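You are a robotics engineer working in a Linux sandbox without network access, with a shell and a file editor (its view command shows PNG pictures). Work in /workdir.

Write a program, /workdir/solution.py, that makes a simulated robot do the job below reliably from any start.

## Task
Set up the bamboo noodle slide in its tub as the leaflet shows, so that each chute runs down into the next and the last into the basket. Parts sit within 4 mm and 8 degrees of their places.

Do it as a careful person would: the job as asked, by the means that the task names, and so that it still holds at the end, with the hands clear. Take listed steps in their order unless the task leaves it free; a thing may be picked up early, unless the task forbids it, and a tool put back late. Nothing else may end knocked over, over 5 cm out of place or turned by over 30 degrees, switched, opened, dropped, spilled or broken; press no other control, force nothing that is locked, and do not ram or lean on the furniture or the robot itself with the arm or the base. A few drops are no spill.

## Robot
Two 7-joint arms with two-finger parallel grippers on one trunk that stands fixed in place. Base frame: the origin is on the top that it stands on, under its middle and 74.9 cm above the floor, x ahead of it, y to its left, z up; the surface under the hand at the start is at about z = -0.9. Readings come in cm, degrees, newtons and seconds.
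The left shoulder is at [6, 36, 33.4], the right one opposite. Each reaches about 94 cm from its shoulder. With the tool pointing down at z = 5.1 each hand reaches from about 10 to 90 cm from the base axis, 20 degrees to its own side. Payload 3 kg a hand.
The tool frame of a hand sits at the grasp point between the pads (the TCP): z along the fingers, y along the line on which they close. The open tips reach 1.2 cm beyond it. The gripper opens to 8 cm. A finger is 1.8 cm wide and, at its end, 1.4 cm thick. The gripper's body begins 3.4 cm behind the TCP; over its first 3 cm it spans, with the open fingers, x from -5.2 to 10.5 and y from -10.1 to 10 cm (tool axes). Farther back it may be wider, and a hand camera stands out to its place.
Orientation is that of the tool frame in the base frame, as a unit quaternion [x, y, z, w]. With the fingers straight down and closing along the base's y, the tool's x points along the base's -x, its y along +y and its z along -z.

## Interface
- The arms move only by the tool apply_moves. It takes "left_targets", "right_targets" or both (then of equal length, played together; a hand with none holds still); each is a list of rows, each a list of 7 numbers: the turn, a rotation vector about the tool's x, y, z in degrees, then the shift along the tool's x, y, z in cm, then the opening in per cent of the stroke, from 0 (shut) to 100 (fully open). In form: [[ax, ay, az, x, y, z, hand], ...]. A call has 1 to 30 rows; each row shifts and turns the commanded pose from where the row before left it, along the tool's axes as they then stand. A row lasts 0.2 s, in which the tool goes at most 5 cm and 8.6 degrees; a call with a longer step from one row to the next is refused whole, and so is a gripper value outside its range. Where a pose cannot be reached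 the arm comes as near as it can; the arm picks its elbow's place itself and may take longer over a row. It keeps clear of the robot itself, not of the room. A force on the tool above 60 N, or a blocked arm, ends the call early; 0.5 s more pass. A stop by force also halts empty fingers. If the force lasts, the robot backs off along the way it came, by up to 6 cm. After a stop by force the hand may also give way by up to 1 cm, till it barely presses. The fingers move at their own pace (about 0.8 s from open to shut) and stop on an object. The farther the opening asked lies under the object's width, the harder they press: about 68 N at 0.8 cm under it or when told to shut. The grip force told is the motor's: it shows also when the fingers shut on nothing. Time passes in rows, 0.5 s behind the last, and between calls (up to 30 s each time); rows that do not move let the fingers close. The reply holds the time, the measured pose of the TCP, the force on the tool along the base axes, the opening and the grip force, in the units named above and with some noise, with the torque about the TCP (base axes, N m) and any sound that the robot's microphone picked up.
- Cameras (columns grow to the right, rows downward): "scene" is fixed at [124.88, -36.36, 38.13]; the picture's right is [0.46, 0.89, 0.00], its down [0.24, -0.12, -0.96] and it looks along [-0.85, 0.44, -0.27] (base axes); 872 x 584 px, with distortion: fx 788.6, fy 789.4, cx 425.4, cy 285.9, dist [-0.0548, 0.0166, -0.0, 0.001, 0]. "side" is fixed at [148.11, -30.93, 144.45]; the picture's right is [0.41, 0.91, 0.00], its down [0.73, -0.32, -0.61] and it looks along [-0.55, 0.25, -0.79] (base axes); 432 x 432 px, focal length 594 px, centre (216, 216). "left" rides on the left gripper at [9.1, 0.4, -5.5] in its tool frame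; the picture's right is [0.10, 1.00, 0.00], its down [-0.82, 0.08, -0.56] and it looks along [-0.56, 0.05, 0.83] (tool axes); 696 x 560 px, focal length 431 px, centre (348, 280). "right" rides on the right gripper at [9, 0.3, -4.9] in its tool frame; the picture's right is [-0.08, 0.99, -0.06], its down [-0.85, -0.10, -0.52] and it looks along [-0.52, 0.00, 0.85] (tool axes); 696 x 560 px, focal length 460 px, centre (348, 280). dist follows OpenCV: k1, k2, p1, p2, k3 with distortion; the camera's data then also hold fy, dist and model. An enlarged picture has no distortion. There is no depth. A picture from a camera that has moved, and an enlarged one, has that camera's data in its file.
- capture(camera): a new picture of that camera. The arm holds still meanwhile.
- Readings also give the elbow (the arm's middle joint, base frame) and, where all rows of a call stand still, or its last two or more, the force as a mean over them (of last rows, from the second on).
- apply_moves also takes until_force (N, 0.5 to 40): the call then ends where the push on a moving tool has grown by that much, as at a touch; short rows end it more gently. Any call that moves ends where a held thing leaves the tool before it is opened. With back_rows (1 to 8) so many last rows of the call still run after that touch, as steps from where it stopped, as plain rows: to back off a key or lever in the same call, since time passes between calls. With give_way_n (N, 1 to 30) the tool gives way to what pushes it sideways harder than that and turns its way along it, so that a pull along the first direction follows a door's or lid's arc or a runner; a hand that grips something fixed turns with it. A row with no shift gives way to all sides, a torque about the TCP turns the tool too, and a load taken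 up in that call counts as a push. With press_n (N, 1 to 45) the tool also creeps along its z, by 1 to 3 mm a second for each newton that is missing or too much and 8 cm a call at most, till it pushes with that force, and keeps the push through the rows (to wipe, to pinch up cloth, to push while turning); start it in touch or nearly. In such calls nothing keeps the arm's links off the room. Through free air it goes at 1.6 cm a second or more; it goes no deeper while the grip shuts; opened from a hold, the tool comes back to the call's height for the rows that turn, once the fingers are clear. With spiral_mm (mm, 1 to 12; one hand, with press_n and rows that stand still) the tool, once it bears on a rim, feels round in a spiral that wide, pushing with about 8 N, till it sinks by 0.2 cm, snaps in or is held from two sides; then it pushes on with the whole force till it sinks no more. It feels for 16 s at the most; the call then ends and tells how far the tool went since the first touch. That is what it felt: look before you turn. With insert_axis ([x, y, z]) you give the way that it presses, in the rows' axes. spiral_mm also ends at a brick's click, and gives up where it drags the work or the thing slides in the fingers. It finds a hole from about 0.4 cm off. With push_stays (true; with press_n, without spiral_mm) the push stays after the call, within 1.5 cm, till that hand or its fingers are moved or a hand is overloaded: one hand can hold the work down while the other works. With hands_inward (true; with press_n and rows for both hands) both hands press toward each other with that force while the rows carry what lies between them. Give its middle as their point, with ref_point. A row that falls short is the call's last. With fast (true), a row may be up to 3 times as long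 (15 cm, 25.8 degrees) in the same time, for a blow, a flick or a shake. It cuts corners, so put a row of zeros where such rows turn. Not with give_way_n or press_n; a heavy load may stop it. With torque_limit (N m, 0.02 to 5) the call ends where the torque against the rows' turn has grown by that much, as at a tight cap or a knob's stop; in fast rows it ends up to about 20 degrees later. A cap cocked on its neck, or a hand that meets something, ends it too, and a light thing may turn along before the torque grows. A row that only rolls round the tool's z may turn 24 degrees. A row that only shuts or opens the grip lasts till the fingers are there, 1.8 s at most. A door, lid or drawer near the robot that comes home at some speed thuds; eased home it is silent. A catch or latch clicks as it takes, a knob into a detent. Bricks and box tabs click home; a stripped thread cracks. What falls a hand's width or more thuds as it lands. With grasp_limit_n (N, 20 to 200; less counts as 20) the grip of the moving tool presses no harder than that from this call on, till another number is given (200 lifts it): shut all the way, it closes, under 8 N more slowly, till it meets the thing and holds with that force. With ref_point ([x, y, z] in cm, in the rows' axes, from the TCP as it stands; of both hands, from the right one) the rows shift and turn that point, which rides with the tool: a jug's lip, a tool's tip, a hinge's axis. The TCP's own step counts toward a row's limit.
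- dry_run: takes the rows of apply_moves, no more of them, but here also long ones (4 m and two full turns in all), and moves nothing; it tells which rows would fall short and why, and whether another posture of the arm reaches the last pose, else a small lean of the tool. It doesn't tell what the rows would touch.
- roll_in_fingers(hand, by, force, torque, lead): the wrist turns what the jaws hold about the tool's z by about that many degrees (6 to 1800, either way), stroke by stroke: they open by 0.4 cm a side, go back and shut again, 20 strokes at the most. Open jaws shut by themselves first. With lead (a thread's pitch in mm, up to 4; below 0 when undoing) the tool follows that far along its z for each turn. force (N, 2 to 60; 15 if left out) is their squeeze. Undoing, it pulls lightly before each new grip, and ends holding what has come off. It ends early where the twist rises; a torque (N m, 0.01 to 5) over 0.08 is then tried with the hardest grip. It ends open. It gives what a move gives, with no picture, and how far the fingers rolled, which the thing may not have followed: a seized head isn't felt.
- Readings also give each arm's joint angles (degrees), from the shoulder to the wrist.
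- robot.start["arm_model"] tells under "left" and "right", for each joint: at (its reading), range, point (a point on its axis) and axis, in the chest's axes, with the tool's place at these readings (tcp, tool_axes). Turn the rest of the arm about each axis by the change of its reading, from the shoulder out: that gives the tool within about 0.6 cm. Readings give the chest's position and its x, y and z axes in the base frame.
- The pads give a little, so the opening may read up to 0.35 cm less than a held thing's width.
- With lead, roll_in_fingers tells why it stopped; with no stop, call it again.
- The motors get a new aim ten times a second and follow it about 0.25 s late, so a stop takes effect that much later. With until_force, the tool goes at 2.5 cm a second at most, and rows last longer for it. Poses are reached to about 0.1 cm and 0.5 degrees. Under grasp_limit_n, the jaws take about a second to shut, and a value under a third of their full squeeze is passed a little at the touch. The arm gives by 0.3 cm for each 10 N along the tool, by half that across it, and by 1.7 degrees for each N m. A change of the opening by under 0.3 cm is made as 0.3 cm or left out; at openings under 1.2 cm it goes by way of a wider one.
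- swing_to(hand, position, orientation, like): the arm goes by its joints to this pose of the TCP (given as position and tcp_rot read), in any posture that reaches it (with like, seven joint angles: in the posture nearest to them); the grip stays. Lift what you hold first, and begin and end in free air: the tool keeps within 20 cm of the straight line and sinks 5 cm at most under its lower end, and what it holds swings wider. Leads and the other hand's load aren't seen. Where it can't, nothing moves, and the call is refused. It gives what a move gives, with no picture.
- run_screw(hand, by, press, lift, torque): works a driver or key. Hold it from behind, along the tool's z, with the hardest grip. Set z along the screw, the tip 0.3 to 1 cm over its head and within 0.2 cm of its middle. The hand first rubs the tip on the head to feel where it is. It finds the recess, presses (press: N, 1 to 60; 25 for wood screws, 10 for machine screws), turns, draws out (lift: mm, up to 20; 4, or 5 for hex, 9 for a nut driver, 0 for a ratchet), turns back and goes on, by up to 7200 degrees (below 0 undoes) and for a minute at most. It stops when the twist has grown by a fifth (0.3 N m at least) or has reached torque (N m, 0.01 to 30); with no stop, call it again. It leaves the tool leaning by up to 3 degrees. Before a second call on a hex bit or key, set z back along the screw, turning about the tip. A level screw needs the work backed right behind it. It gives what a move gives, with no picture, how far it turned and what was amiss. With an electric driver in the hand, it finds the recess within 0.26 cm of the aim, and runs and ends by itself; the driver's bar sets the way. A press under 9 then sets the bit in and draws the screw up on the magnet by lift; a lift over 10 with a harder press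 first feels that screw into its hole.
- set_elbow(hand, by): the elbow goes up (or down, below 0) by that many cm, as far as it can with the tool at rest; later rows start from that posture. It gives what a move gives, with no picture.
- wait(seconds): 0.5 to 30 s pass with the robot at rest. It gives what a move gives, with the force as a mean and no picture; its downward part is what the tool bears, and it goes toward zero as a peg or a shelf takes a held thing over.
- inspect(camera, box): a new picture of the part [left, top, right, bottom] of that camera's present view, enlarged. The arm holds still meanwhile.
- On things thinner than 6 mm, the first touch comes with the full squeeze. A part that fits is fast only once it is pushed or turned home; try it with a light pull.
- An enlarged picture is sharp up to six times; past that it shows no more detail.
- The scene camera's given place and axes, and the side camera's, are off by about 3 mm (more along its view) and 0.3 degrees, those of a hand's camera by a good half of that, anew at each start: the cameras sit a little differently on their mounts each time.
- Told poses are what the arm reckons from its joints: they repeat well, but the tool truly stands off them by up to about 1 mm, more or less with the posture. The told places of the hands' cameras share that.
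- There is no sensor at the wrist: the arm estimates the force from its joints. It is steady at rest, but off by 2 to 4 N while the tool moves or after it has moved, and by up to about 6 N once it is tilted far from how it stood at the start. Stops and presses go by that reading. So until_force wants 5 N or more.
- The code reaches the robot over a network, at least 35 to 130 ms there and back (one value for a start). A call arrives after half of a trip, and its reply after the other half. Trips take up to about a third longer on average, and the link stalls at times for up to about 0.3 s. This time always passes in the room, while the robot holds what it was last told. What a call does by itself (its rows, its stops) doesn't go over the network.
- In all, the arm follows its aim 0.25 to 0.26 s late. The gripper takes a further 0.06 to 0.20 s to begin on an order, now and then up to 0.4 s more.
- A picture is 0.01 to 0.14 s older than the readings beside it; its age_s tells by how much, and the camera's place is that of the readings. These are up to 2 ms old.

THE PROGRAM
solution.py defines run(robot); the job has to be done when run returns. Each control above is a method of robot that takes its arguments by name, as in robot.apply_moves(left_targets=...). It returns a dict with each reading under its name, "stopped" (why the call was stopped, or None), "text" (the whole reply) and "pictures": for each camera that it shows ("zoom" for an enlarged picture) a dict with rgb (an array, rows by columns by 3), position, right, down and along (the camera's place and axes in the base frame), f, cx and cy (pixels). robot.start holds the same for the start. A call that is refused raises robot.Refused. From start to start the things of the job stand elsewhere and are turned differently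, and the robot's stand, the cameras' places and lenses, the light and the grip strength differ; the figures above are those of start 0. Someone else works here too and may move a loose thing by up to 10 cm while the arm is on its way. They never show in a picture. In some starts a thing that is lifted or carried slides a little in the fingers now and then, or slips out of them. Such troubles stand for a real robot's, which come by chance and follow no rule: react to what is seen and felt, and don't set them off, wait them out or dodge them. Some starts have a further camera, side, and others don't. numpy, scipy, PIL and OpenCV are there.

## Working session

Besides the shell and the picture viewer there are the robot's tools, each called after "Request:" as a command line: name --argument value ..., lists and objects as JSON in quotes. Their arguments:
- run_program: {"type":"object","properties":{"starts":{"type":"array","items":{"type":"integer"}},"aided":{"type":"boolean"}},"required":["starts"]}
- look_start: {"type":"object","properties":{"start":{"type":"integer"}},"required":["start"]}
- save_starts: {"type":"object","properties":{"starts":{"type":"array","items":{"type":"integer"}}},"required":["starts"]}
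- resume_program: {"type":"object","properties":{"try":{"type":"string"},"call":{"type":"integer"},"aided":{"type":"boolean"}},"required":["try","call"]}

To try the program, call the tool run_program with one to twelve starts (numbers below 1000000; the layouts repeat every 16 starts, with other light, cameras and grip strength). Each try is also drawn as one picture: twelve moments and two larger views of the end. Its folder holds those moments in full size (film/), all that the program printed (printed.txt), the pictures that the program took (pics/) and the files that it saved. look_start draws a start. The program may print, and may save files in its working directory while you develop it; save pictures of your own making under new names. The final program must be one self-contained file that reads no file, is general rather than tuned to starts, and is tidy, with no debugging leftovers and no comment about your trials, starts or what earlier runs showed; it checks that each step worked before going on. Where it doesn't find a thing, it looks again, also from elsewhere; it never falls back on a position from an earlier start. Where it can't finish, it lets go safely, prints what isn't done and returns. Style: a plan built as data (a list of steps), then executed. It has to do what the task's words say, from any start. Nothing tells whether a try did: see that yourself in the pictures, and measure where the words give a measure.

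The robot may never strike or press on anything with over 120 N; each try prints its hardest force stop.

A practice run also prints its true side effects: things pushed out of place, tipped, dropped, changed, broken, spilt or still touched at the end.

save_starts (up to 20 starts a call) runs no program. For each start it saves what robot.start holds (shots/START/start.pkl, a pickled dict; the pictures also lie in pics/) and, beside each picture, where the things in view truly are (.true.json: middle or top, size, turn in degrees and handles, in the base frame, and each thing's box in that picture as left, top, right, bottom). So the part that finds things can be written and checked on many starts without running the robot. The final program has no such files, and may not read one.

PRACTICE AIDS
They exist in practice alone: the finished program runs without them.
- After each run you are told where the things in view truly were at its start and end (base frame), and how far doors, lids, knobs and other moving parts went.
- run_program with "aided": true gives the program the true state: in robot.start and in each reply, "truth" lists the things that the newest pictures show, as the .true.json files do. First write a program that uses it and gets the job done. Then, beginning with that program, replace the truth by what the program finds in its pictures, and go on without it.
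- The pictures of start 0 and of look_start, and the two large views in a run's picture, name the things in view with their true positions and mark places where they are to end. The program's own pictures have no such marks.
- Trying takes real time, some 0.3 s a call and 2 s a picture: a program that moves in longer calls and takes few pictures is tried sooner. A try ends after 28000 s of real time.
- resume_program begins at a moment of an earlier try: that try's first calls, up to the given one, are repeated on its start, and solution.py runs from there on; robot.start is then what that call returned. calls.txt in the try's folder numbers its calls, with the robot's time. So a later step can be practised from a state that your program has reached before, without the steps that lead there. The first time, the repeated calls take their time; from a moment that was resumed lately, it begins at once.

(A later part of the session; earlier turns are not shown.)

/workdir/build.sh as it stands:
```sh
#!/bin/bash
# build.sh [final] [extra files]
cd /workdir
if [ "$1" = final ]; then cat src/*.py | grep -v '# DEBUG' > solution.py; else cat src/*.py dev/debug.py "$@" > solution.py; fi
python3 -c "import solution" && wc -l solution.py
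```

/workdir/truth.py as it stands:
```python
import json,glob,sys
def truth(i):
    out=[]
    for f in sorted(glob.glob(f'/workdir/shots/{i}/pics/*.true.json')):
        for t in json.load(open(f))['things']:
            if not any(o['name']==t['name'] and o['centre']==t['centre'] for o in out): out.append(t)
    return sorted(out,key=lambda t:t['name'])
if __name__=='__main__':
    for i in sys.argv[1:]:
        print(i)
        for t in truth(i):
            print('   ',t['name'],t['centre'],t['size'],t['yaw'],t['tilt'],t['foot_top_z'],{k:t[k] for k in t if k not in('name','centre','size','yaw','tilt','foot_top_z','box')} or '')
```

```bash
cd /workdir && cat src/50_motion.py
```

```text
# ---------------------------------------------------------------- the arm and the room it needs

# Boxes (low and high corner, tool axes): palm, its upper half, side box, camera, its back, its bracket, wrist, its pod.
HAND_BOXES = np.array([[[-2.3, -10.3, -7.0], [2.3, 10.3, -3.4]], [[-3.2, -10.6, -15.5], [3.2, 10.6, -7.0]],
                       [[-5.3, -2.0, -8.6], [-2.0, 2.0, -4.2]], [[7.2, -2.4, -9.0], [11.0, 2.4, -3.8]],
                       [[11.0, -2.4, -9.0], [12.4, 2.4, -4.8]], [[3.0, -1.0, -11.0], [9.0, 1.2, -6.5]],
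                       [[-5.0, -5.0, -26.0], [5.0, 5.0, -10.0]], [[2.0, -7.5, -19.5], [7.5, 7.5, -12.0]]])
# The arm's plate, foot and column, seen from its shoulder.
STAND_BOXES = np.array([[[-16, -11, -35], [10.5, 11, -33]], [[-16, -9.5, -33], [7.5, 9.5, -19]], [[-7, -7, -19], [7, 7, -6]]])
BODY_MARGIN = 0.5
FAR = 4.0
APPROACH = shift(z=-7.0)    # where the hand stops before a grip, and to where it backs off
HOVER = shift(z=2.2)        # where it stops over the place for its load


def hand_boxes(opening):
    """The two finger tips, the two finger roots and the hand's body."""
    gap = opening / 2
    tip = np.array([[-0.9, gap, -1.0], [0.9, gap + 1.45, 1.05]])
    root = np.array([[-1.1, gap + 0.6, -3.6], [1.1, gap + 2.65, -1.2]])
    fingers = np.sort([box * [1, side, 1] for box in (tip, root) for side in (1, -1)], axis=1)
    return np.concatenate([fingers, HAND_BOXES])


def boxes_thing(boxes, T):
    faces = [face for low, high in boxes
             for face in block(*(high - low) * [0.5, 0.5, 1], at=shift(*(low + high)[:2] / 2, low[2]))]
    return Thing("robot", Shape(faces, 2.0), T)


def hand_room(tool, opening, points, floor=-np.inf, body_margin=BODY_MARGIN):
    """The least distance of the hand from the points and the floor."""
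    boxes = hand_boxes(opening)
    middles, halves = boxes.mean(1), (boxes[:, 1] - boxes[:, 0]) / 2
    room = carry(tool, middles)[:, 2] - halves @ np.abs(tool[2, :3]) - floor
    local = carry(inverse(tool), points)
    local = local[(local[:, 2] < 1 + FAR) & (np.abs(local[:, 1]) < 10 + FAR) & (np.abs(local[:, 0] - 3.5) < 9 + FAR)]
    if len(local):
        outside = np.maximum(np.abs(local - middles[:, None]) - halves[:, None], 0)
        room = np.minimum(room, np.sqrt(np.einsum("bpk,bpk->bp", outside, outside).min(1)))
    room[4:] -= body_margin
    return min(room.min(), FAR)


class Obstacles:
    """What the hand, its load and the arm have to keep off."""

    def __init__(self, things, floor):
        self.points, self.floor = np.concatenate([thing.cloud for thing in things]), floor
        self.tree = cKDTree(self.points)

    def hand_room(self, tool, opening):
        return hand_room(tool, opening, self.points, self.floor)

    def room(self, points, radius=0.0):
        distances = self.tree.query(points, distance_upper_bound=FAR + np.max(radius))[0]
        return min(FAR, np.min(np.minimum(distances, points[:, 2] - self.floor) - radius))


def yaw_of(tool):
    """The yaw that the tool would have if it were swung straight down."""
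    lean = unit(np.cross(-UP, tool[:3, 2])) * np.radians(angle(-UP, tool[:3, 2]))
    return heading(-spin(-lean) @ tool[:3, 0])


def tool_pose(position, yaw, pitch=0.0):
    return shift(*position) @ turn("z", yaw) @ DOWN @ turn("y", pitch)


def line(start, end, step=3.0, degrees=6.0):
    """Evenly spaced poses from start (left out) to end."""
    swing, way = spin_of(end @ inverse(start)), (end - start)[:3, 3]
    count = int(np.ceil(max(*np.divide(apart(start, end), (step, degrees)), 1)))
    return [pose(spin(t * swing) @ start[:3, :3], start[:3, 3] + t * way) for t in np.arange(1, count + 1) / count]


class Arm:
    """The kinematics of one arm."""

    def __init__(self, model, chest):
        self.zero, self.limits = np.array(model["at"]), np.array(model["range"])
        self.limits[3, 0] = 42.0    # the elbow stays bent
        self.points, self.axes = carry(chest, model["point"]), unit(np.array(model["axis"]) @ chest[:3, :3].T)
        self.tool = chest @ pose(np.array(model["tool_axes"]).T, model["tcp"])
        self.shoulder = self.points[0]

    def forward(self, joints):
        """The tool's pose, and a point on each joint's axis and that axis."""
        rotation, offset, points, axes = np.eye(3), np.zeros(3), np.empty((7, 3)), np.empty((7, 3))
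        for k, change in enumerate(np.radians(joints - self.zero)):
            points[k], axes[k] = rotation @ self.points[k] + offset, rotation @ self.axes[k]
            rotation = rotation @ spin(self.axes[k] * change)
            offset = points[k] - rotation @ self.points[k]
        return pose(rotation, offset) @ self.tool, points, axes

    def slopes(self, joints, point):
        """How the tool turns, and how this point of it shifts, with each joint."""
        _, points, axes = self.forward(joints)
        return np.c_[axes, np.cross(axes, point - points)]

    def solve(self, joints, goal, rounds, free=np.ones(7)):
        """Moves the free joints as little as can be to bring the tool to the goal; None if it doesn't get there."""
        for _ in range(rounds):
            tool, points, axes = self.forward(joints)
            miss = np.r_[(goal[:3, 3] - tool[:3, 3]) / 100, cv2.Rodrigues(goal[:3, :3] @ tool[:3, :3].T)[0][:, 0]]
            if np.abs(miss).max() < 2e-3:
                return joints
            slope = np.r_[np.cross(axes, tool[:3, 3] - points).T / 100, axes.T] * free
            change = np.degrees(slope.T @ np.linalg.solve(slope @ slope.T + 1e-5 * np.eye(6), miss))
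            joints = joints + change / max(1.0, np.abs(change).max() / 25)
        return None

    def posture(self, goal):
        """The joints that reach the goal with the elbow up, or None."""
        joints = np.array([self.axes[0, 2] * heading(goal[:3, 3] - self.shoulder), 15, 0, 120, 0, 45, 0])
        joints[6] = self.axes[6, 2] * wrap(yaw_of(goal) - yaw_of(self.forward(joints)[0]))
        joints = self.solve(joints, goal, 14, np.arange(7) != 2)
        if joints is not None:
            joints[6] = self.limits[6].mean() + wrap(joints[6] - self.limits[6].mean())
        return joints

    def sweep(self, first, last, leeway):
        """The tool's poses between two postures as the joints turn evenly, drawn in to this near the straight line."""
        tools = np.array([self.forward(q)[0] for q in np.linspace(first, last, int(np.abs(last - first).max() / 10) + 2)])
        bulge = tools[:, :3, 3] - np.linspace(tools[0, :3, 3], tools[-1, :3, 3], len(tools))
        tools[:, :3, 3] -= bulge * max(0, 1 - leeway / (np.linalg.norm(bulge, axis=1).max() + 1e-6))
        return tools[1:-1]

    def slack(self, joints):
        """How far the joints are from their limits."""
        return -1.0 if joints is None else min((joints - self.limits[:, 0]).min(), (self.limits[:, 1] - joints).min())

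    def easy_yaw(self, position):
        """The yaw that leaves the last joint in the middle of its range."""
        return heading(np.asarray(position) - self.shoulder) + self.axes[6, 2] * self.limits[6].mean()

    def balls(self, joints):
        """Middles and radius of balls that cover the elbow, the forearm and the wrist."""
        _, points, axes = self.forward(joints)
        return np.r_[np.linspace(points[3], points[5], 6), points[2:3], points[5] + np.outer([-5, 5], axes[5])], 7.0


class Hand:
    """One arm with its gripper: makes its moves and checks that they were made."""

    def __init__(self, robot, name):
        self.robot, self.name, self.reply = robot, name, robot.start
        chest = pose(np.array(robot.start["chest axes"]).T, robot.start["chest position"])
        self.arm, self.camera = Arm(robot.start["arm_model"][name], chest), Camera(name)
        self.side = np.sign(self.arm.shoulder[1])
        self.home = tool_pose(self.arm.shoulder + [26, 23 * self.side, 8], 30 * self.side)
        self.eye = inverse(self.tool) @ camera_pose(robot.start["pictures"][name])
        self.aim, self.opening = self.tool, 8.0
        self.load = self.grip = None    # the thing in the fingers, posed in the tool's frame, and how it is held
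        self.mishaps = []               # tool poses at which something went wrong
        self.stand = boxes_thing(STAND_BOXES, shift(*self.arm.shoulder))

    @property
    def tool(self):
        position = self.reply[self.name + "_position"]
        told = pose(Rotation.from_quat(self.reply[self.name + "_tcp_rot"]).as_matrix(), position)
        return nudged(told, self.camera.errors[6:] @ self.arm.slopes(self.joints, position), position)

    @property
    def joints(self):
        return np.array(self.reply[self.name + "_joint angles"], float)

    @property
    def width(self):
        return self.reply[self.name + "_gripper_width"]

    @property
    def holding(self):
        return bool(self.load) and self.width > max(0.1, self.grip.width - 0.6)

    @property
    def carried(self):
        """The load as it stands in the room."""
        return self.load.at(self.tool @ self.load.T)

    def body(self, fingers_only=False, girth=7.0):
        """The hand, the forearm and the upper arm as things."""
        boxes = hand_boxes(self.width) + np.array([[-0.12], [0.12]])
        if fingers_only:
            return [boxes_thing(boxes[:5], self.tool)]
        things, points = [boxes_thing(boxes, self.tool)], self.arm.forward(self.joints)[1]
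        for a, b in (points[[3, 5]], points[[0, 3]]):
            frame = pose(Rotation.align_vectors(b - a, UP)[0].as_matrix(), a)
            things.append(boxes_thing(np.array([[[-girth] * 3, girth + UP * np.linalg.norm(b - a)]]), frame))
        return things

    def rows(self, poses):
        """The argument that leads this hand from its aim through the poses."""
        steps = [inverse(a) @ b for a, b in zip([self.aim, *poses], poses)]
        rows = [np.r_[np.degrees(spin_of(step)), step[:3, 3], self.opening * 12.5] for step in steps]
        return {self.name + "_targets": np.round(rows, 4).tolist()}

    def follow(self, poses, **options):
        """Goes through the poses. Returns whether a touch (until_force) ended the move."""
        for some in (poses[first:first + 30] for first in range(0, len(poses), 30)):
            self.reply, self.aim = self.robot.apply_moves(**self.rows(some), **options), some[-1]
            distance, degrees = apart(self.tool, self.aim)
            why = self.reply["stopped"]
            if why or distance > 0.8 or degrees > 3:
                if not why: print("      short by", (self.tool - self.aim)[:3, 3], degrees, self.joints, self.reply[self.name + "_ft_force"], [l for l in self.reply.get("text", "").splitlines() if not l.startswith(("left_", "right_", "chest", "t:"))])  # DEBUG
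                self.aim = self.tool
                if why and "as much as was asked" in why:
                    return True
                raise Trouble(why or f"the {self.name} hand fell short of its aim")
        return False

    def feel_to(self, goal, step=0.5, force=8.0):
        """Goes straight to the goal, or till it touches something."""
        return self.follow(line(self.aim, goal, step, 2.0), until_force=force)

    def settle(self, goal, point):
        """Goes to the goal, and edges on till this point of the tool's frame is where it should be."""
        self.follow(line(self.aim, goal, 0.7, 2.0) + [goal])
        for _ in range(3):
            miss = carry(goal, point) - carry(self.tool, point)
            print("      settle", miss.round(2))  # DEBUG
            if np.linalg.norm(miss) < 0.06:
                break
            self.aim = shift(*-0.6 * miss) @ self.aim
            self.follow([goal, goal])

    def set_fingers(self, opening, **options):
        self.opening = min(opening, 8.0)
        self.follow([self.aim], **options)

    def straighten(self):
        """Brings the elbow, which drifts from move to move, back up. Only for a tool in free air."""
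        like = self.arm.posture(self.aim)
        if self.arm.slack(like) > 5 and np.abs(like - self.joints).max() > 15:
            try:
                self.reply = self.robot.swing_to(
                    hand=self.name, position=self.aim[:3, 3].tolist(),
                    orientation=Rotation.from_matrix(self.aim[:3, :3]).as_quat().tolist(), like=like.tolist())
            except self.robot.Refused:
                self.reply = self.robot.set_elbow(hand=self.name, by=15)
            self.aim = self.tool

    def strain(self, tool, opening, obstacles):
        """How awkward it is to come in to this pose and to back off from it; infinite if it can't be done.

        A loaded hand gets some grace, since a load never sits in the fingers quite as planned.
        """
        most_lean, least_room, least_slack = (67, 0.05, 3) if self.load else (62, 0.15, 6)
        lean = angle(tool[:3, 2], -UP)
        if lean > most_lean or (room := obstacles.hand_room(tool, opening)) < least_room:
            return np.inf
        postures = [self.arm.posture(T) for T in (tool, tool @ APPROACH)]
        slack = min(map(self.arm.slack, postures))
        if slack < least_slack or min(obstacles.room(*self.arm.balls(joints)) for joints in postures) < 3 * least_room:
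            return np.inf
        room = min(room, *(obstacles.hand_room(T, opening) for T in [HOVER @ tool, *line(tool, tool @ APPROACH, 2.4)]))
        if room < least_room:
            return np.inf
        reach = np.linalg.norm(tool[:3, 3] - self.arm.shoulder)
        failures = sum(np.less(apart(tool, mishap), (9, 25)).all() for mishap in self.mishaps)
        return 1 / min(room, 2.5) + 20 / min(slack, 45) + (lean / 45) ** 2 + (reach / 85) ** 3 + 2 * failures ** 2

    def room(self, tool, obstacles):
        """The room that the hand and its load have at this pose."""
        room = obstacles.hand_room(tool, max(self.opening, self.width))
        return min(room, obstacles.room(carry(tool, self.load.cloud[::3]))) if self.load else room

    def can_follow(self, poses, obstacles):
        """Whether the arm gets through the poses within its limits, clear of the room and of the robot."""
        joints = self.joints
        for tool in poses:
            joints = self.arm.solve(joints, tool, 5)
            if self.arm.slack(joints) < min(3.0, self.arm.slack(self.joints) - 0.5) or joints is None:
                return False
            if obstacles.room(*self.arm.balls(joints)) < 0:
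                return False
        marks = poses[::-(len(poses) // 30 + 1)][::-1]
        return "would fall short" not in self.robot.dry_run(**self.rows(marks))["text"]

    def ramps(self, foot, joints, obstacles):
        """Ways up from a pose, straight or slanting: their cost, their poses, and the joints and room at the top."""
        room, slack = self.room(foot, obstacles), self.arm.slack(joints)
        snug, ramps = min(0.3, room - 0.15), [(0.0, [foot], joints, room)]
        outward = unit((foot[:3, 3] - self.arm.shoulder) * [1, 1, 0])
        straight = 2 * (self.room(shift(z=2) @ foot, obstacles) >= snug)
        backward = foot[:3, 2] * [1, 1, 0] / min(foot[2, 2], -0.6)
        for slant in (0 * UP, backward, outward, -outward, np.cross(UP, outward), np.cross(outward, UP)):
            cost, poses, upper = 0.0, [foot], joints
            for rise in range(2, min(38, int(56 - foot[2, 3])), 2):
                poses = poses + [shift(*rise * UP + (rise - straight) * slant) @ foot]
                upper, room = self.arm.solve(upper, poses[-1], 5), self.room(poses[-1], obstacles)
                if upper is None or self.arm.slack(upper) < min(4.0, slack) or room < snug:
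                    break
                cost += 2 + 2 * slant.any() + 2 / max(room, 0.3)
                if rise in (4, 8, 14, 20, 28, 36):
                    ramps.append((cost, poses, upper, room))
        return ramps

    def crossings(self, pairs, obstacles, margin, leeway):
        """Yields the ways over pairs of ramps that keep this margin between the ramps' tops."""
        for (_, up, first, room0), (_, down, last, room1) in pairs:
            if min(room0, room1) < margin:
                continue
            marks = [up[-1], *self.arm.sweep(first, last, leeway), down[-1]]
            if all(self.room(tool, obstacles) >= margin for tool in marks):
                across = [tool for a, b in zip(marks, marks[1:]) for tool in line(a, b, 2.0 if self.load else 3.0)]
                if all(self.room(tool, obstacles) >= margin for tool in across):
                    yield up + up[-1:] + across + down[::-1]

    def route(self, goal, obstacles, beyond=()):
        """A way up, across and down to the goal, from which the poses beyond can be followed too; or None.

        If it can be, a load is kept near the straight line, and so over the table.
        """
        end = self.arm.posture(goal)
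        if self.arm.slack(end) < 0:
            return None
        pairs = itertools.product(self.ramps(self.aim, self.joints, obstacles), self.ramps(goal, end, obstacles))
        pairs = sorted(pairs, key=lambda pair: pair[0][0] + pair[1][0])
        for leeway, margin in itertools.product((7, np.inf) if self.load else (np.inf,), (2.5, 1.0)):
            for poses in itertools.islice(self.crossings(pairs, obstacles, margin, leeway), 6):
                if self.can_follow(poses + list(beyond), obstacles):
                    return poses
        return None

    def travel(self, goal, obstacles):
        """Goes to the goal. If there is no way from here, the hand first edges to where it is less cramped."""
        def ease(tool):
            return 10 * min(self.room(tool, obstacles), 2) + min(self.arm.slack(self.arm.posture(tool)), 12) + tool[2, 3]

        for _ in range(4):
            if poses := self.route(goal, obstacles):
                self.follow(poses)
                return
            print("      cramped", self.joints)  # DEBUG
            self.feel_to(max((shift(*way) @ self.aim for way in (5 * UP, *circle(4, 3, 8))), key=ease))
            if self.aim[2, 3] > 28:
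                self.straighten()
        raise Trouble(f"the {self.name} hand has no free way")

    def view_pose(self, target, distance, yaw, pitch):
        """The tool pose from which the hand's camera looks at the target."""
        eye = tool_pose((0, 0, 0), yaw, pitch) @ self.eye
        return tool_pose(target - distance * eye[:3, 2] - eye[:3, 3], yaw, pitch)
```

```bash
cd /workdir && cat src/40_search.py src/20_parts.py; cat dev/mc.py
```

```text
# ---------------------------------------------------------------- finding things anywhere on the table

CELL, LAYER, WAYS = 0.4, 0.8, 8
FIRST_CELL, CELLS = np.array([0.0, -74.0]), (230, 370)    # the area within reach of the arms
SURE, LIKELY = 0.5, 0.42    # scores at which a find is taken at once, and when nothing better turns up


def pixel_rays(view, step=1):
    u, v = ((np.arange(0, n, step) + (step - 1) / 2 - c) / view.f for n, c in zip(view.extent, view.centre))
    return np.dstack([*np.meshgrid(u, v), np.ones((len(v), len(u)))])


def open_pixels(view, others=()):
    """1 where the view shows the table and what is on it, 0 where something is in the way."""
    rays, eye = pixel_rays(view, 8) @ view.T[:3, :3].T, view.T[:3, 3]
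    ground = eye + rays * (eye[2] + 2) / np.maximum(-rays[..., 2:], 0.1)
    seen = view.sees(ground.reshape(-1, 3), others).reshape(rays.shape[:2]).astype(np.float32)
    return cv2.resize(cv2.erode(seen, np.ones((3, 3))), tuple(view.extent))


def marks(view):
    """For each pixel: how much it looks like a level edge that runs in each of the WAYS, and how green it is."""
    level = cv2.blur(view.rgb, (7, 7)) + 20
    dx, dy = (cv2.Sobel(view.rgb, -1, *order, scale=0.25) / level @ CONTRAST for order in ((1, 0), (0, 1)))
    xx, yy, xy = np.sum(dx * dx, 2), np.sum(dy * dy, 2), np.sum(dx * dy, 2)
    slope = np.arctan2(2 * xy, xx - yy) / 2
    across = np.dstack([np.cos(slope), np.sin(slope)])
    normal = np.dstack([across, -np.sum(across * pixel_rays(view)[..., :2], 2)]) @ view.T[:3, :3].T
    way = np.arctan2(normal[..., :1], -normal[..., 1:2]) - np.arange(WAYS) * np.pi / WAYS
    clear = (xx + yy) / (xx + yy + (4 * FAINT_EDGE) ** 2)
    edges = clear[..., None] * np.maximum(np.cos(2 * way.astype(np.float32)), 0) ** 2
    edges = cv2.blur(cv2.dilate(edges, np.ones((3, 3))), (3, 3))
    return np.dstack([edges - cv2.blur(edges, (31, 31)), cv2.blur(is_green(view.rgb), (3, 3))])


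def from_above(view, image, z):
    """The view's image, laid on the cells of a level plane: rows go along x, columns along y."""
    lens = np.array([[view.f, 0, view.centre[0]], [0, view.f, view.centre[1]], [0, 0, 1]])
    plane = np.array([[0, CELL, FIRST_CELL[0]], [CELL, 0, FIRST_CELL[1]], [0, 0, z], [0, 0, 1]])
    return cv2.warpPerspective(image, lens @ inverse(view.T)[:3] @ plane, CELLS[::-1],
                               flags=cv2.INTER_LINEAR | cv2.WARP_INVERSE_MAP)


def stencil(thing):
    """The points at which the thing leaves marks when seen from above, and which mark each leaves."""
    shape, rotation = thing.shape, thing.T[:3, :3]
    index = shape.outline(thing.inward(thing.middle + [1, 2, 60]))[0]
    index = index[np.abs(shape.edge_ways[index] @ rotation[2]) < 0.5]
    ways = shape.edge_ways[index] @ rotation.T
    green = shape.cloud[((shape.paint == GREEN) & (shape.normals @ rotation[2] > -0.05))[shape.cloud_faces]][::7]
    points = thing.outward(np.r_[shape.edge_points[index], green])
    kinds = np.r_[np.arctan2(ways[:, 1], ways[:, 0]) * WAYS / np.pi, np.full(len(green), np.nan)]
    some = np.linspace(0, len(points) - 1, min(len(points), 120)).astype(int)
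    return points[some], kinds[some]


class Volume:
    """The marks that the views agree on, in layers of cells over the table; known things are left out."""

    def __init__(self, views, heights, known=()):
        self.heights = np.asarray(heights)
        total = np.zeros((len(heights), *CELLS, WAYS + 2), np.float32)
        for view in views:
            seen = open_pixels(view, known)[..., None]
            image = np.dstack([marks(view) * seen, seen])
            for layer, z in zip(total, heights):
                layer += from_above(view, image, z)
        self.marks = np.ascontiguousarray((total[..., :-1] / (total[..., -1:] + 0.7)).transpose(0, 3, 1, 2))

    def guesses(self, models, yaws, count, levels=1):
        """The best places and yaws for the models, which are given at the table's origin, up to levels layers high."""
        found = []
        for model in models:
            points, kinds = stencil(model)
            layers = np.abs(points[:, 2:] - self.heights).argmin(1)
            for yaw in yaws:
                cells = (carry(turn("z", yaw), points)[:, :2] / CELL).round().astype(int)
                channels = np.nan_to_num((kinds + yaw * WAYS / 180).round() % WAYS, nan=WAYS).astype(int)
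                rows, columns = self.marks.shape[2:] - np.ptp(cells, axis=0)
                votes = np.zeros((min(levels, len(self.heights) - layers.max()), rows, columns), np.float32)
                for (i, j), layer, channel in zip(cells - cells.min(0), layers, channels):
                    votes += self.marks[layer:layer + len(votes), channel, i:i + rows, j:j + columns]
                for _ in range(5):
                    level, i, j = np.unravel_index(votes.argmax(), votes.shape)
                    place = shift(*FIRST_CELL + ([i, j] - cells.min(0)) * CELL, level * LAYER)
                    found.append((votes[level, i, j] / len(points), model.at(place @ turn("z", yaw) @ model.T)))
                    votes[:, max(i - 8, 0):i + 9, max(j - 8, 0):j + 9] = -np.inf
        kept = []
        for _, guess in sorted(found, key=lambda entry: -entry[0]):
            if all(np.greater(apart(guess.T, other.T), (1.5, 25)).any() for other in kept):
                kept.append(guess)
                if len(kept) == count:
                    break
        return kept


def find_tub(views, before, parts):
    """Finds the tub; the first time, also the size of the kit and the table's height."""
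    models = [before.at(shift(z=before.T[2, 3]))] if before else [
        Thing("tub", SHAPES["tub"], shift(z=z), size) for size in np.arange(0.9, 1.11, 0.04) for z in (-1.2, -0.4, 0.4)]
    guesses = Volume(views, np.arange(-2, 5, LAYER)).guesses(models, range(0, 360, 3), 5)
    tub = best_fit(guesses + copies([before]), views, parts, resize=not before)
    return best_fit(jogged(tub), views, parts, COARSE[2:], resize=not before)


def jogged(tub):
    """The tub and copies of it a rim's width aside, since the rim's two edges are easily mixed up."""
    return [tub.at(tub.T @ shift(x, y)) for x, y in [(0, 0), *itertools.product((-0.6, 0.6), repeat=2)]]


def find_leaflet(views, before, tub, parts):
    """Finds the leaflet by its level edges. The table's edge looks like them, so the back half gets its own search."""
    model = Thing("leaflet", SHAPES["leaflet"], shift(z=tub.T[2, 3]))
    volume = Volume(views, [model.corners[:, 2].min(), model.corners[:, 2].max()], [tub])
    guesses = volume.guesses([model], range(-60, 61, 2), 3) + copies([before])
    volume.marks[:, :, int((tub.T[0, 3] - FIRST_CELL[0]) / CELL):] = 0
    guesses += volume.guesses([model], range(-60, 61, 2), 6)
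    return best_fit(guesses, views, [tub, *parts], (2, 1.4) + COARSE)


def copies(things):
    return [thing.at(thing.T) for thing in things if thing]


def overlap(a, b):
    return np.mean(cKDTree(a.cloud).query(b.cloud, distance_upper_bound=0.5)[0] < 1) > 0.12


def possible(part, tub, leaflet):
    """Whether a part can be there: it isn't sunk into the table or the tub, nor behind the leaflet's face."""
    corners = tub.inward(part.corners)
    floor = TUB_FLOOR * np.all(np.abs(corners[:, :2]) < TUB, axis=1)
    return np.all(corners[:, 2] > floor - 0.9) and not leaflet.hides(part.middle + [30, 0, 100], part.middle[None])[0]


def find_parts(close, far, tub, leaflet, known, hints):
    """Finds the parts of the kit that aren't known: at the hinted poses or standing, else lying, else in any pose."""
    views, table = close + far, tub.T[2, 3]
    parts, doubtful = list(known), []
    for attitudes, levels, least in ((STANDING, 3, SURE), (FALLEN, 3, SURE), (LODGED, 14, LIKELY)):
        wanted = KIT - Counter(part.kind for part in parts)
        if not wanted:
            break
        volume = Volume(close, table + np.arange(0, 24, LAYER), [leaflet, *parts])
        guesses = copies(hints) if attitudes is STANDING else []
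        for kind, count in wanted.items():
            for attitude in attitudes[kind]:
                model = resting(Thing(kind, SHAPES[kind], attitude, tub.size), 0, 0, table)
                yaws = range(0, 360, 6) if model.tilt > 1 or kind == "chute" else [0]
                guesses += volume.guesses([model], yaws, 1 + 2 * count, levels)
        doubtful += [guess for guess in guesses if possible(best_fit([guess], views, [tub, leaflet, *parts]), tub, leaflet)]
        while doubtful := [guess for guess in doubtful if wanted[guess.kind] and guess.score > 0.2
                           and not any(overlap(part, guess) for part in parts)]:
            best = max(doubtful, key=lambda guess: judge(guess, views, [tub, leaflet, *parts]))
            if best.kind == "chute":
                turn_to_wall(best, views, [tub, leaflet, *parts])
            if refit(best, views, [tub, leaflet, *parts]) < least:
                break
            parts.append(best)
            wanted[best.kind] -= 1
    return parts


def find_boards(views, table, parts):
    """The blue boards that the parts are laid out on. The one with the chutes has a row of pegs."""
    def way_to_chutes(frame):
        return sum(np.linalg.norm(part.middle[:2] - frame[0]) for part in parts if part.kind == "chute")

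    blue = sum(from_above(view, (view.rgb[..., 2] > 1.12 * view.rgb[..., 0] + 2) * open_pixels(view), table + BOARD)
               for view in views)
    labels, count = ndimage.label(ndimage.binary_closing(ndimage.binary_opening(blue > 1.5), iterations=8))
    frames = [cv2.minAreaRect(np.float32(FIRST_CELL + np.argwhere(labels == k + 1) * CELL)) for k in range(count)]
    boards = []
    for middle, sides, yaw in sorted(frames, key=way_to_chutes):
        width, length = np.sort(sides) + 1.4
        if width > 15 and length < 33:
            faces = block(length / 2, width / 2, BOARD)
            for x in () if boards else (-length / 3, 0, length / 3):
                faces += block(0.7, 0.7, BOARD, at=shift(x, 0, BOARD))
            T = shift(*middle, table) @ turn("z", yaw + 90 * (sides[0] < sides[1]))
            boards.append(Thing("board", Shape(faces, 0.6), T))
    return boards


# ---------------------------------------------------------------- the kit, at size 1

TUB, TUB_FLOOR = (13.5, 12.0), 1.2
RING = (-7.63, -6.0)
PEGS = {"tall": (-1.51, 7.51), "medium": (7.5, 2.1), "short": (2.1, -7.0)}
SHOULDER = {"tall": 16.62, "medium": 10.82, "short": 5.02}
PIPE = shift(z=4.05) @ turn("y", 8)     # a chute's trough, seen from its socket; it runs down along x
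BOARD = 0.8                             # thickness of the boards that the parts are laid out on


def tub_shape():
    loops = [rectangle(*TUB, 0), rectangle(*TUB, 3.17), rectangle(12.74, 11.24, 3.17), rectangle(12.74, 11.24, TUB_FLOOR)]
    faces = loft(loops) + [(rectangle(12.75, 11.25, TUB_FLOOR), PLAIN)]
    faces += lathe([(2.9, 0), (3.41, 0), (3.41, 0.7), (2.9, 0.7), (2.9, 0)], DARK, shift(*RING, TUB_FLOOR))
    for peg in PEGS.values():
        faces += block(0.6, 0.6, 1.35, 0.16, DARK, shift(*peg, TUB_FLOOR))
    return Shape(faces, 0.7)


def post_shape(height):
    profile, paint = [(0, 0), (1.65, 0), (1.8, 0.1)], [GREEN, GREEN]
    for node in np.arange(3.0, height, 5.81):
        profile += [(1.8, node - 0.165), (1.88, node), (1.8, node + 0.165)]
        paint += [GREEN, DARK, DARK]
    profile += [(1.8, height - 0.1), (1.65, height), (0, height)]
    return Shape(lathe(profile, paint + [GREEN, GREEN, PLAIN]) + block(0.6, 0.6, 1.29, 0.16, at=shift(z=height)))


def basket_shape():
    outside = [(0, 0), (2.56, 0), (2.9, 0.75), (3.58, 1.4), (4.12, 2.1), (4.38, 2.95), (4.52, 4.05)]
    inside = [(4.33, 4.05), (4.27, 4.01), (4.22, 3.92), (4.03, 2.95), (3.7, 2.1), (2.47, 0.7), (0, 0.7)]
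    return Shape(lathe(outside + inside, [PLAIN] * 12 + [DARK]))


def chute_shape():
    def section(radius, x):
        a = np.r_[np.pi, np.linspace(np.pi, 2 * np.pi, 17), 2 * np.pi]
        points = np.c_[np.full(19, x), radius * np.cos(a), radius * np.sin(a)]
        points[[0, -1] if radius else slice(None), 2] = 0.59
        return carry(PIPE, points)

    trough = [section(1.85, -8.5), section(2.2, -8.5), section(2.2, 8.5), section(1.85, 8.5)]
    wall = [section(0, -8.31), section(1.85, -8.31), section(1.85, -7.9), section(0, -7.9)]
    faces = loft(trough + trough[:1], [PLAIN, GREEN, PLAIN, PLAIN], closed=False)
    faces += loft(wall[:2], closed=False) + loft(wall[2:], closed=False)
    for loops in (trough, wall):
        faces += [(np.array(loops)[:, 0], PLAIN), (np.array(loops)[::-1, -1], PLAIN)]
    return Shape(faces + block(1.4, 1.2, 1.94))


SHAPES = {"tub": tub_shape(), "basket": basket_shape(), "chute": chute_shape(),
          "leaflet": Shape(block(0.15, 21, 29.8, at=shift(9.6, 0, 0.47) @ turn("y", -30)), 1.0),
          **{name: post_shape(height) for name, height in SHOULDER.items()}}
TENON = Shape(block(0.6, 0.6, 1.29, 0.16))
KIT = Counter(tall=1, medium=1, short=1, basket=1, chute=3)

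# How the parts may stand, lie, or be lodged on other things.
STANDING = {kind: [pose()] for kind in KIT}
FALLEN = {"basket": [turn("x", roll) for roll in (20, 45, 160, 180)],
          "chute": [turn("x", roll) @ turn("y", -8) for roll in (76, -76, 180, 0, 35, -35, 125, -125)],
          **{name: [turn("y", pitch) for pitch in (90, 75, 105, 20)] for name in SHOULDER}}
LODGED = {**{kind: [turn("y", pitch) for pitch in range(0, 181, 18)] for kind in KIT},
          "chute": [turn("y", pitch) @ T for pitch in (0, 22, -22, 45, -45) for T in FALLEN["chute"]]}
ON_ITS_SIDE = {"basket": [], "chute": FALLEN["chute"][:2], **{name: FALLEN[name][:1] for name in SHOULDER}}
# Tilts from which a part drops back onto its foot, and attitudes from which it at least doesn't land upside down.
SELF_RIGHTING = {"short": 12, "basket": 25}
HALF_TURNED = {"basket": [turn("x", 100)], "chute": [turn("x", roll) @ turn("y", -8) for roll in (105, -105)]}


def resting(thing, x, y, floor):
    """The thing, turned as it is, with its origin over x, y and its lowest point on the floor."""
    return thing.at(shift(x - thing.T[0, 3], y - thing.T[1, 3], floor - thing.corners[:, 2].min()) @ thing.T)


def righted(thing, tilt=0.0):
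    """The thing, raised on the spot till only this tilt is left."""
    rotation = spin(unit(np.cross(thing.T[:3, 2], UP)) * np.radians(thing.tilt - tilt))
    return resting(thing.at(pose(rotation) @ thing.T), *thing.T[:2, 3], thing.corners[:, 2].min())


"""random fallen parts: mc.py first count [kind]"""
exec(open('/workdir/dev/sim.py').read().split("if __name__")[0])
def make(seed,kind):
    rng=np.random.default_rng(seed)
    def change(th,B):
        sc=type('S',(),{})(); sc.tub=th[0]; sc.slide=[th[0]]; loose=th[2:]
        k=rng.choice([i for i,s in enumerate(PLAN) if s.kind==kind or kind=='post' and s.kind in SHOULDER])
        for st in PLAN[:k+1]:
            c=[p for p in loose if p.kind==st.kind]; c=[p for p in c if p.tilt<8] or c; p=c[rng.integers(len(c))]; loose.remove(p)
            if st is not PLAN[k]: p.T=st.seats(sc,p)[0]; sc.slide.append(p)
        z=th[0].T[2,3]; others=np.concatenate([t.cloud for t in th+B if t is not p]); tree=cKDTree(others); home=p.middle
        while True:
            xy=home[:2]+(th[0].middle-home)[:2]*rng.choice([0,0,rng.random()])+rng.normal(0,5,2)
            A=FALLEN[p.kind][rng.choice([0,1,2],p=[.42,.42,.16])] if p.kind=='chute' else FALLEN[p.kind][0 if p.kind!='basket' else 3]
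            T=turn('z',rng.random()*360)@A
            for f in (0,.8,1.2*p.size):
                q=resting(p.at(T),*xy,z+f); c=q.cloud[q.cloud[:,2]>z+f+.55]
                if tree.query(c)[0].min()>.45 and possible(q,th[0],th[1]) and q.cloud[:,0].min()>17: break
            else: continue
            p.T=q.T; print('seed',seed,'step',k,p.middle.round(0),'tilt %.0f'%p.tilt,end=' '); return
    return int(rng.integers(16)),change
kind=next((a for a in sys.argv if a in('post','basket')),'chute')
for seed in range(int(sys.argv[1]),int(sys.argv[1])+int(sys.argv[2])): simulate(*make(seed,kind),'-v' in sys.argv)
```

```bash
cd /workdir && cat dev/sim.py; cat dev/t_resurvey.py; cat dev/debug.py; cat dev/stress.py; ls runs | tail -5
```

```text
"""Kinematic stand-in for the robot: exercises the planner without pictures."""
import sys,pickle,os,time,io,contextlib
sys.path.insert(0,'/workdir'); os.chdir('/workdir')
import glob
exec(''.join(open(f).read() for f in sorted(glob.glob('src/*.py'))))
from truth import truth
np.set_printoptions(suppress=True,linewidth=200,precision=2)
def debug(*a): pass
class Fake:
    class Refused(Exception): pass
    def __init__(s,n):
        s.start=pickle.load(open(f'shots/{n if os.path.exists(f"shots/{n}") else n%16}/start.pkl','rb')); s.r={k:v for k,v in s.start.items() if k!='pictures'}; s.r['stopped']=None
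        s.h={k:Hand(s,k) for k in('left','right')}; s.aim={k:h.tool for k,h in s.h.items()}; s.rows=0; s.minslack=99
    def put(s,k,T,j):
        s.aim[k]=T; s.r[k+'_position']=T[:3,3].tolist(); s.r[k+'_tcp_rot']=Rotation.from_matrix(T[:3,:3]).as_quat().tolist(); s.r[k+'_joint angles']=list(j)
    def apply_moves(s,left_targets=None,right_targets=None,**o):
        k,rows=('left',left_targets) if left_targets else ('right',right_targets)
        for r in rows:
            s.rows+=1
            assert np.linalg.norm(r[:3])<8.6 and np.linalg.norm(r[3:6])<5,r
            T=s.aim[k]@pose(spin(np.radians(r[:3])),r[3:6]); j=s.h[k].arm.solve(np.array(s.r[k+'_joint angles']),T,9)
            s.minslack=min(s.minslack,s.h[k].arm.slack(j))
            if j is None: print('UNREACHED'); break
            s.put(k,T,j); s.r[k+'_gripper_width']=r[6]/12.5 if r[6] else s.width
        if o.get('until_force')==6 and rows[0][6]==0 and s.drag: return dict(s.r,stopped='as much as was asked')
        return dict(s.r)
    drag=False
    def dry_run(s,**k): return {'text':''}
    def swing_to(s,hand,position,orientation,like):
        s.put(hand,pose(Rotation.from_quat(orientation).as_matrix(),position),like); return dict(s.r)
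def world(n):
    alt={1:17,4:20,7:23,14:30,15:47}.get(n,n)
    T=truth(alt)
    tb=[x for x in T if 'tub' in x['name']][0]; s=tb['size'][0]/27; z=tb['foot_top_z'][0]
    if os.path.exists(f'tmp/found{alt}.pkl'): th=[Thing(k,SHAPES[k],M,sz) for k,M,sz in pickle.load(open(f'tmp/found{alt}.pkl','rb'))[0]]; z=th[0].T[2,3]
    else:
        th=[Thing('tub',SHAPES['tub'],shift(*tb['centre'][:2],z)@turn('z',tb['yaw']),s)]
        L=[x for x in T+truth(alt+16) if 'leaflet' in x['name']]; L=L[0] if L else {'centre':[20,4],'yaw':90}
        th.append(Thing('leaflet',SHAPES['leaflet'],shift(*L['centre'][:2],z)@turn('z',L['yaw']-90)))
        for x in T:
            k={'bamboo chute':'chute','catch basket':'basket'}.get(x['name'],x['name'].split()[0])
            if k in KIT and 'board' not in x['name']: th.append(Thing(k,SHAPES[k],shift(*x['centre'][:2],x['foot_top_z'][0])@turn('z',x['yaw']),s))
    B=[]
    for x in T+truth(alt+16 if alt<16 else alt-16):
        if 'board' in x['name'] and not any(np.linalg.norm(b.T[:2,3]-x['centre'][:2])<5 for b in B):
            w,l=x['size'][:2]; f=block(w/2,l/2,.8)
            if 'chute' in x['name']:
                for y in (-l/3,0,l/3): f+=block(.7,.7,.8,at=shift(0,y,.8))
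            B.append(Thing('board',Shape(f,.6),shift(*x['centre'][:2],z)@turn('z',x['yaw'])))
    if os.path.exists(f'tmp/boards{alt}.pkl'): B=[Thing('board',Shape([(q,0) for q in Q],.6),M) for Q,M in pickle.load(open(f'tmp/boards{alt}.pkl','rb'))]
    return alt,th,B,None
def simulate(n,change=None,verbose=False):
    alt,th,B,F=world(n); rb=Fake(alt)
    if change: change(th,B)
    def survey(self,plan):
        for h in self.hands: self.park(h)
        if not self.tub: self.tub,self.leaflet,*self.parts=th; self.boards=B
        self.take_stock(plan)
    def look(self,hand,part,g=()):
        if len(g) and hand.opening==0 and not hand.load: part.T=g[-1]
        if part in self.parts and 3<part.tilt<30: part.T=righted(part).T
        if len(g)==2 and not hand.load and part.kind=='chute' and 100<part.tilt<110: part.T=righted(part,76).T
        if len(g)==2 and not hand.load and part.kind=='basket' and 95<part.tilt<105: part.T=righted(part,45).T
        return []
    Scene.survey=survey; Scene.look_closely=look; Scene.check_unmoved=lambda *a,**k:None; Scene.far_views=lambda *a:[]; Scene.hand_view=lambda *a:None
    g=globals(); g['judge']=lambda *a:1.0; g['best_fit']=lambda *a:type('X',(),{'score':1.0}); g['SPARE_ROUNDS']=6
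    if '_pick' not in g: g['_pick']=g['pick_up']
    def pk(scene,hand,part,grip): rb.width=grip.width; _pick(scene,hand,part,grip)
    g['pick_up']=pk
    if '_drag' not in g: g['_drag']=g['drag_clear']
    def dg(scene,part):
        rb.drag=True; rb.width=0
        try: return _drag(scene,part)
        finally: rb.drag=False
    g['drag_clear']=dg
    out=io.StringIO(); t=time.time()
    with contextlib.redirect_stdout(out): run(rb)
    L=[l for l in out.getvalue().splitlines() if not any(w in l for w in('settle','in hand','   at ','touched','left at','gripped'))]
    ok='set up' in L[-1]
    print(n,'OK' if ok else 'FAIL','cpu %.0f'%(time.time()-t),'nr',sum('no route' in l for l in L),'tr',sum('Looking again' in l for l in L),' '.join('DRAG' if 'drag' in l else l.split()[1][0]+(':' if 'STOP' not in l else '~')+l.split()[2][0]+l.split('cost ')[1].split('.')[0] for l in L if 'reach' in l),flush=True)
    if verbose or not ok: print('\n'.join(l for l in (L if verbose else dict.fromkeys(L)) if verbose or 'Looking' in l))
    return ok
if __name__=='__main__':
    v='-v' in sys.argv
    for n in [int(a) for a in sys.argv[1:] if a!='-v'] or range(16): simulate(n,None,v)
"""replays all surveys of a run through the detector"""
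exec(open('/workdir/dev/lr.py').read())
for run in sys.argv[1:]:
    sc,n=scene_of(run); S=surveys(run)
    for k,fs in enumerate(S):
        if len(fs)<11 or k>6: continue
        t=time.time(); views=[view_of(sc,f) for f in fs]; close,far=views[:-1],views[-1:]
        if abs(close[0].told[:3,3]-pic(S[0][0])['position']).max()>2: continue
        ok=sc.find_fixtures(close,far)
        sc.parts=find_parts(close,far,sc.tub,sc.leaflet,[],[])
        if k==0: sc.calibrate([sc.tub]+sc.parts,views,COARSE[1:]+FINE)
        def rev(p):
            if p.kind!='chute': return ''
            o=[x for x in sc.things if x is not p]; g=p.at(p.T@PIPE@turn('z',180)@inverse(PIPE)); refit(g,views,o)
            m=lambda g:sum(np.sum(t.hits()-.4) for t in traces(g,views,o))
            return ' (%.0f/%.0f)'%(m(p),m(g))
        print(n,k,ok,'%.0fs'%(time.time()-t),'leaf %.2f'%sc.leaflet.score,' | '.join('%s %.2f%s%s'%(p.kind[:3],p.score,' tilt %.0f'%p.tilt if p.tilt>3 else '',rev(p)) for p in sc.parts),flush=True)


import time, pickle
np.set_printoptions(suppress=True, linewidth=200, precision=2)
_N = [0]
def _draw(view, things, everything):
    im = view.rgb[..., ::-1].clip(0, 255).astype('u1').copy()
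    for th in things:
        for t in traces(th, [view], everything):
            for p, x in zip(*(lambda h: (view.project(t.points)[0], h))(t.hits())):
                cv2.circle(im, tuple(int(v) for v in p * 16), 18, (0, 0, 255) if x < .4 else (255, 255, 0), -1, cv2.LINE_AA, 4)
    return im
def debug(tag, scene, views, things):
    _N[0] += 1
    show = things if tag != 'close' else things[:2]
    print(f"      [{_N[0]} {tag} t={max(h.reply['t'] for h in scene.hands):.0f} cpu={time.process_time():.0f}]", ("\n         " if tag == 'survey' else " | ").join(
        f"{t.kind} {t.score:.2f} {t.middle.round(2)} yaw {heading(t.T[:3, 0]):.1f} tilt {t.tilt:.1f}" for t in show))
    every = list(dict.fromkeys([*things, *scene.things]))
    if tag == 'survey' and _N[0] > 1 and (len(scene.parts) < 7 or any(p.tilt > 8 or p.score < .5 for p in scene.parts)) and _N[1:] != [1] * 5:
        _N.append(1)
        raw = lambda t: (t.kind, t.shape.quads if t.kind in ('robot', 'board') else None, t.T, t.size)
        pickle.dump(dict(things=[raw(t) for t in things], seated={PLAN.index(k): things.index(v) for k, v in scene.seated.items()}, boards=[raw(b) for b in scene.boards],
            views=[(v.camera.name, v.told @ inverse(v.told), v.T, v.f, v.centre, cv2.imencode('.png', (v.rgb * .8).clip(0, 255).round().astype('u1'))[1], [raw(b) for b in v.blinds]) for v in views]), open(f"s{_N[0]:03d}.pkl", "wb"))
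    if tag == 'survey': views = [views[1], views[4], views[-3], views[-1]]
    ims = [_draw(v, things, every) for v in views]
    ims = [cv2.resize(i, (int(i.shape[1] * 560 / i.shape[0]), 560), interpolation=cv2.INTER_AREA) for i in ims]
    cv2.imwrite(f"d{_N[0]:03d}_{tag}.jpg", np.hstack(ims))
SPARE_ROUNDS = 6
import builtins
_SAME = []
def print(*a, **k):
    with open("log.txt", "a") as f: builtins.print(*a, **k, file=f)
    if not str(a[0]).startswith((" ", "Next")): builtins.print(*a, **k)
    if str(a[0]).startswith("Looking"):
        _SAME.append(a[0])
        if _SAME[-3:] == [a[0]] * 3: raise _Stop
class _Stop(BaseException): pass
_run = run
def run(robot):
    try: _run(robot)
    except _Stop: builtins.print("GAVE UP")
SPARE_ROUNDS = 12

class _Proxy:
    def __init__(s, robot):
        s.r, s.n = robot, 0
        s.rng = np.random.default_rng(int(abs(sum(robot.start["pictures"]["scene"]["rgb"][::9, ::9].ravel().astype(int)))) + _SEED)
        s.todo = set(s.rng.choice(7, 3, replace=False, p=_P).tolist()); s.pick = -1; s.armed = False
    def __getattr__(s, k): return getattr(s.r, k)
    def apply_moves(s, **k):
        key = "left_targets" if "left_targets" in k else "right_targets"; rows = k[key]
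        if "grasp_limit_n" in k:
            s.armed = _STEP[0] in s.todo; s.todo.discard(_STEP[0])
            r = s.r.apply_moves(**k); s.w = r[key[:-7] + "gripper_width"]; return r
        if s.armed and len(k) == 1 and len(rows) > 9 and rows[0][6] == 0:
            if len(rows) == 30 and s.rng.random() < .3: return s.r.apply_moves(**k)
            s.armed = False
            n = min(28, int(s.rng.integers(3, len(rows) + 1))); rows = (rows + [[0] * 7] * 3)[:n + 2]
            rows = rows[:n - 1] + [r[:6] + [min(100, (s.w + 1.0) * 12.5)] for r in rows[n - 1:]]
            s.r.apply_moves(**{key: rows})
            r = s.r.apply_moves(**{key: [[0] * 7]}); r["stopped"] = f"TEST DROP in row {n}"
            return r
        return s.r.apply_moves(**k)
_STEP, _SEED, _P = [0], 0, [.1, .14, .14, .14, .16, .16, .16]
_work_on, _run2 = work_on, run
def work_on(scene, step):
    _STEP[0] = PLAN.index(step); _work_on(scene, step)
def run(robot): _run2(_Proxy(robot))
SPARE_ROUNDS = 18
017_start58
017_start61
017_start62
019_start39
020_start39
```

```bash
cd /workdir && export OMP_NUM_THREADS=1 OPENBLAS_NUM_THREADS=1 && sed -i "s/for l in L if 'reach' in l)/for l in L if 'reach' in l and 'cost' in l)/" dev/sim.py && cp -r src tmp/src_ctx5 && (timeout 560 python3 dev/sim.py > tmp/sim.txt 2>&1 &) ; timeout 280 python3 dev/mc.py 2 1 post -v 2>&1 | tail -20; timeout 270 python3 dev/t_resurvey.py 017_start58; cat tmp/sim.txt
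```

```text
Looking again: its part is out of sight or out of reach.
Next: tall post onto its peg.
Looking again: its part is out of sight or out of reach.
Next: tall post onto its peg.
Looking again: its part is out of sight or out of reach.
Next: tall post onto its peg.
Looking again: its part is out of sight or out of reach.
Next: tall post onto its peg.
Looking again: its part is out of sight or out of reach.
Next: tall post onto its peg.
Looking again: its part is out of sight or out of reach.
Next: tall post onto its peg.
Looking again: its part is out of sight or out of reach.
Next: tall post onto its peg.
Looking again: its part is out of sight or out of reach.
Next: tall post onto its peg.
Looking again: its part is out of sight or out of reach.
Next: tall post onto its peg.
Looking again: its part is out of sight or out of reach.
Not done: tall post onto its peg; medium post onto its peg; short post onto its peg; chute onto the short post, running into the basket; chute onto the medium post, running into the low chute; chute onto the tall post, running into the middle chute
58 0 True 37s leaf 0.72 tal 0.82 | med 0.78 | chu 0.77 (1238/953) | chu 0.77 (1153/901) | bas 0.73 | chu 0.73 (939/720) | sho 0.70
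58 1 True 71s leaf 0.80 tal 0.87 | med 0.80 | chu 0.79 (1225/955) | chu 0.77 (1127/872) | chu 0.73 (896/696) | sho 0.72 | bas 0.68 tilt 60
58 2 True 64s leaf 0.81 tal 0.85 | med 0.79 | chu 0.78 (1226/951) | chu 0.77 (1131/896) | chu 0.73 (925/711) | sho 0.71 | bas 0.47 tilt 62
58 3 True 67s leaf 0.81 tal 0.85 | med 0.80 | chu 0.78 (1210/939) | chu 0.77 (1115/877) | chu 0.72 (886/681) | sho 0.72
0 OK cpu 15 nr 0 tr 0 r:b3 l:t3 r:m3 r:s3 r:c6 l:c7 l:c5
1 OK cpu 14 nr 0 tr 0 r:b3 l:t3 l:m3 r:s4 r:c5 l:c4 l:c3
2 OK cpu 12 nr 0 tr 0 r:b3 l:t3 l:m3 r:s4 l:c4 l:c3 l:c6
3 OK cpu 15 nr 0 tr 0 r:b3 l:t3 l:m3 r:s4 l:c4 r:c4 l:c5
4 OK cpu 12 nr 1 tr 0 l:b3 l:t3 l:m3 l:s4 l:c4 l:c3 l:c5 l:c5
5 OK cpu 12 nr 0 tr 0 r:b3 l:t3 r:m3 l:s4 l:c4 l:c4 r:c4
6 OK cpu 13 nr 0 tr 0 r:b3 l:t3 l:m3 r:s4 l:c3 l:c4 r:c6
7 OK cpu 13 nr 0 tr 0 r:b3 l:t3 l:m3 r:s4 l:c3 l:c3 l:c4
8 OK cpu 12 nr 0 tr 0 r:b3 l:t3 r:m3 r:s4 r:c5 l:c3 r:c4
9 OK cpu 15 nr 0 tr 0 r:b3 l:t3 l:m3 r:s4 l:c4 l:c3 l:c4
10 OK cpu 13 nr 0 tr 0 r:b3 l:t3 r:m3 r:s4 l:c4 l:c4 l:c3
11 OK cpu 14 nr 0 tr 0 r:b3 r:t3 l:m3 l:s4 l:c5 l:c5 l:c4
12 OK cpu 11 nr 0 tr 0 l:b3 r:t3 r:m3 r:s4 l:c4 l:c4 l:c6
13 OK cpu 24 nr 0 tr 0 r:b3 l:t3 r:m3 r:s4 l:c3 l:c4 l~c13 l~c9 l:c4
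14 OK cpu 20 nr 0 tr 0 r:b3 r:t3 l:m3 r:s3 l:c3 l:c3 l~c8 r~c10 r:c3
15 OK cpu 17 nr 0 tr 0 r:b3 l:t3 r:m3 r~s6 r:s3 l:c6 l:c6 l:c3
```

```bash
cd /workdir && ./build.sh
```

```text
1798 solution.py
```

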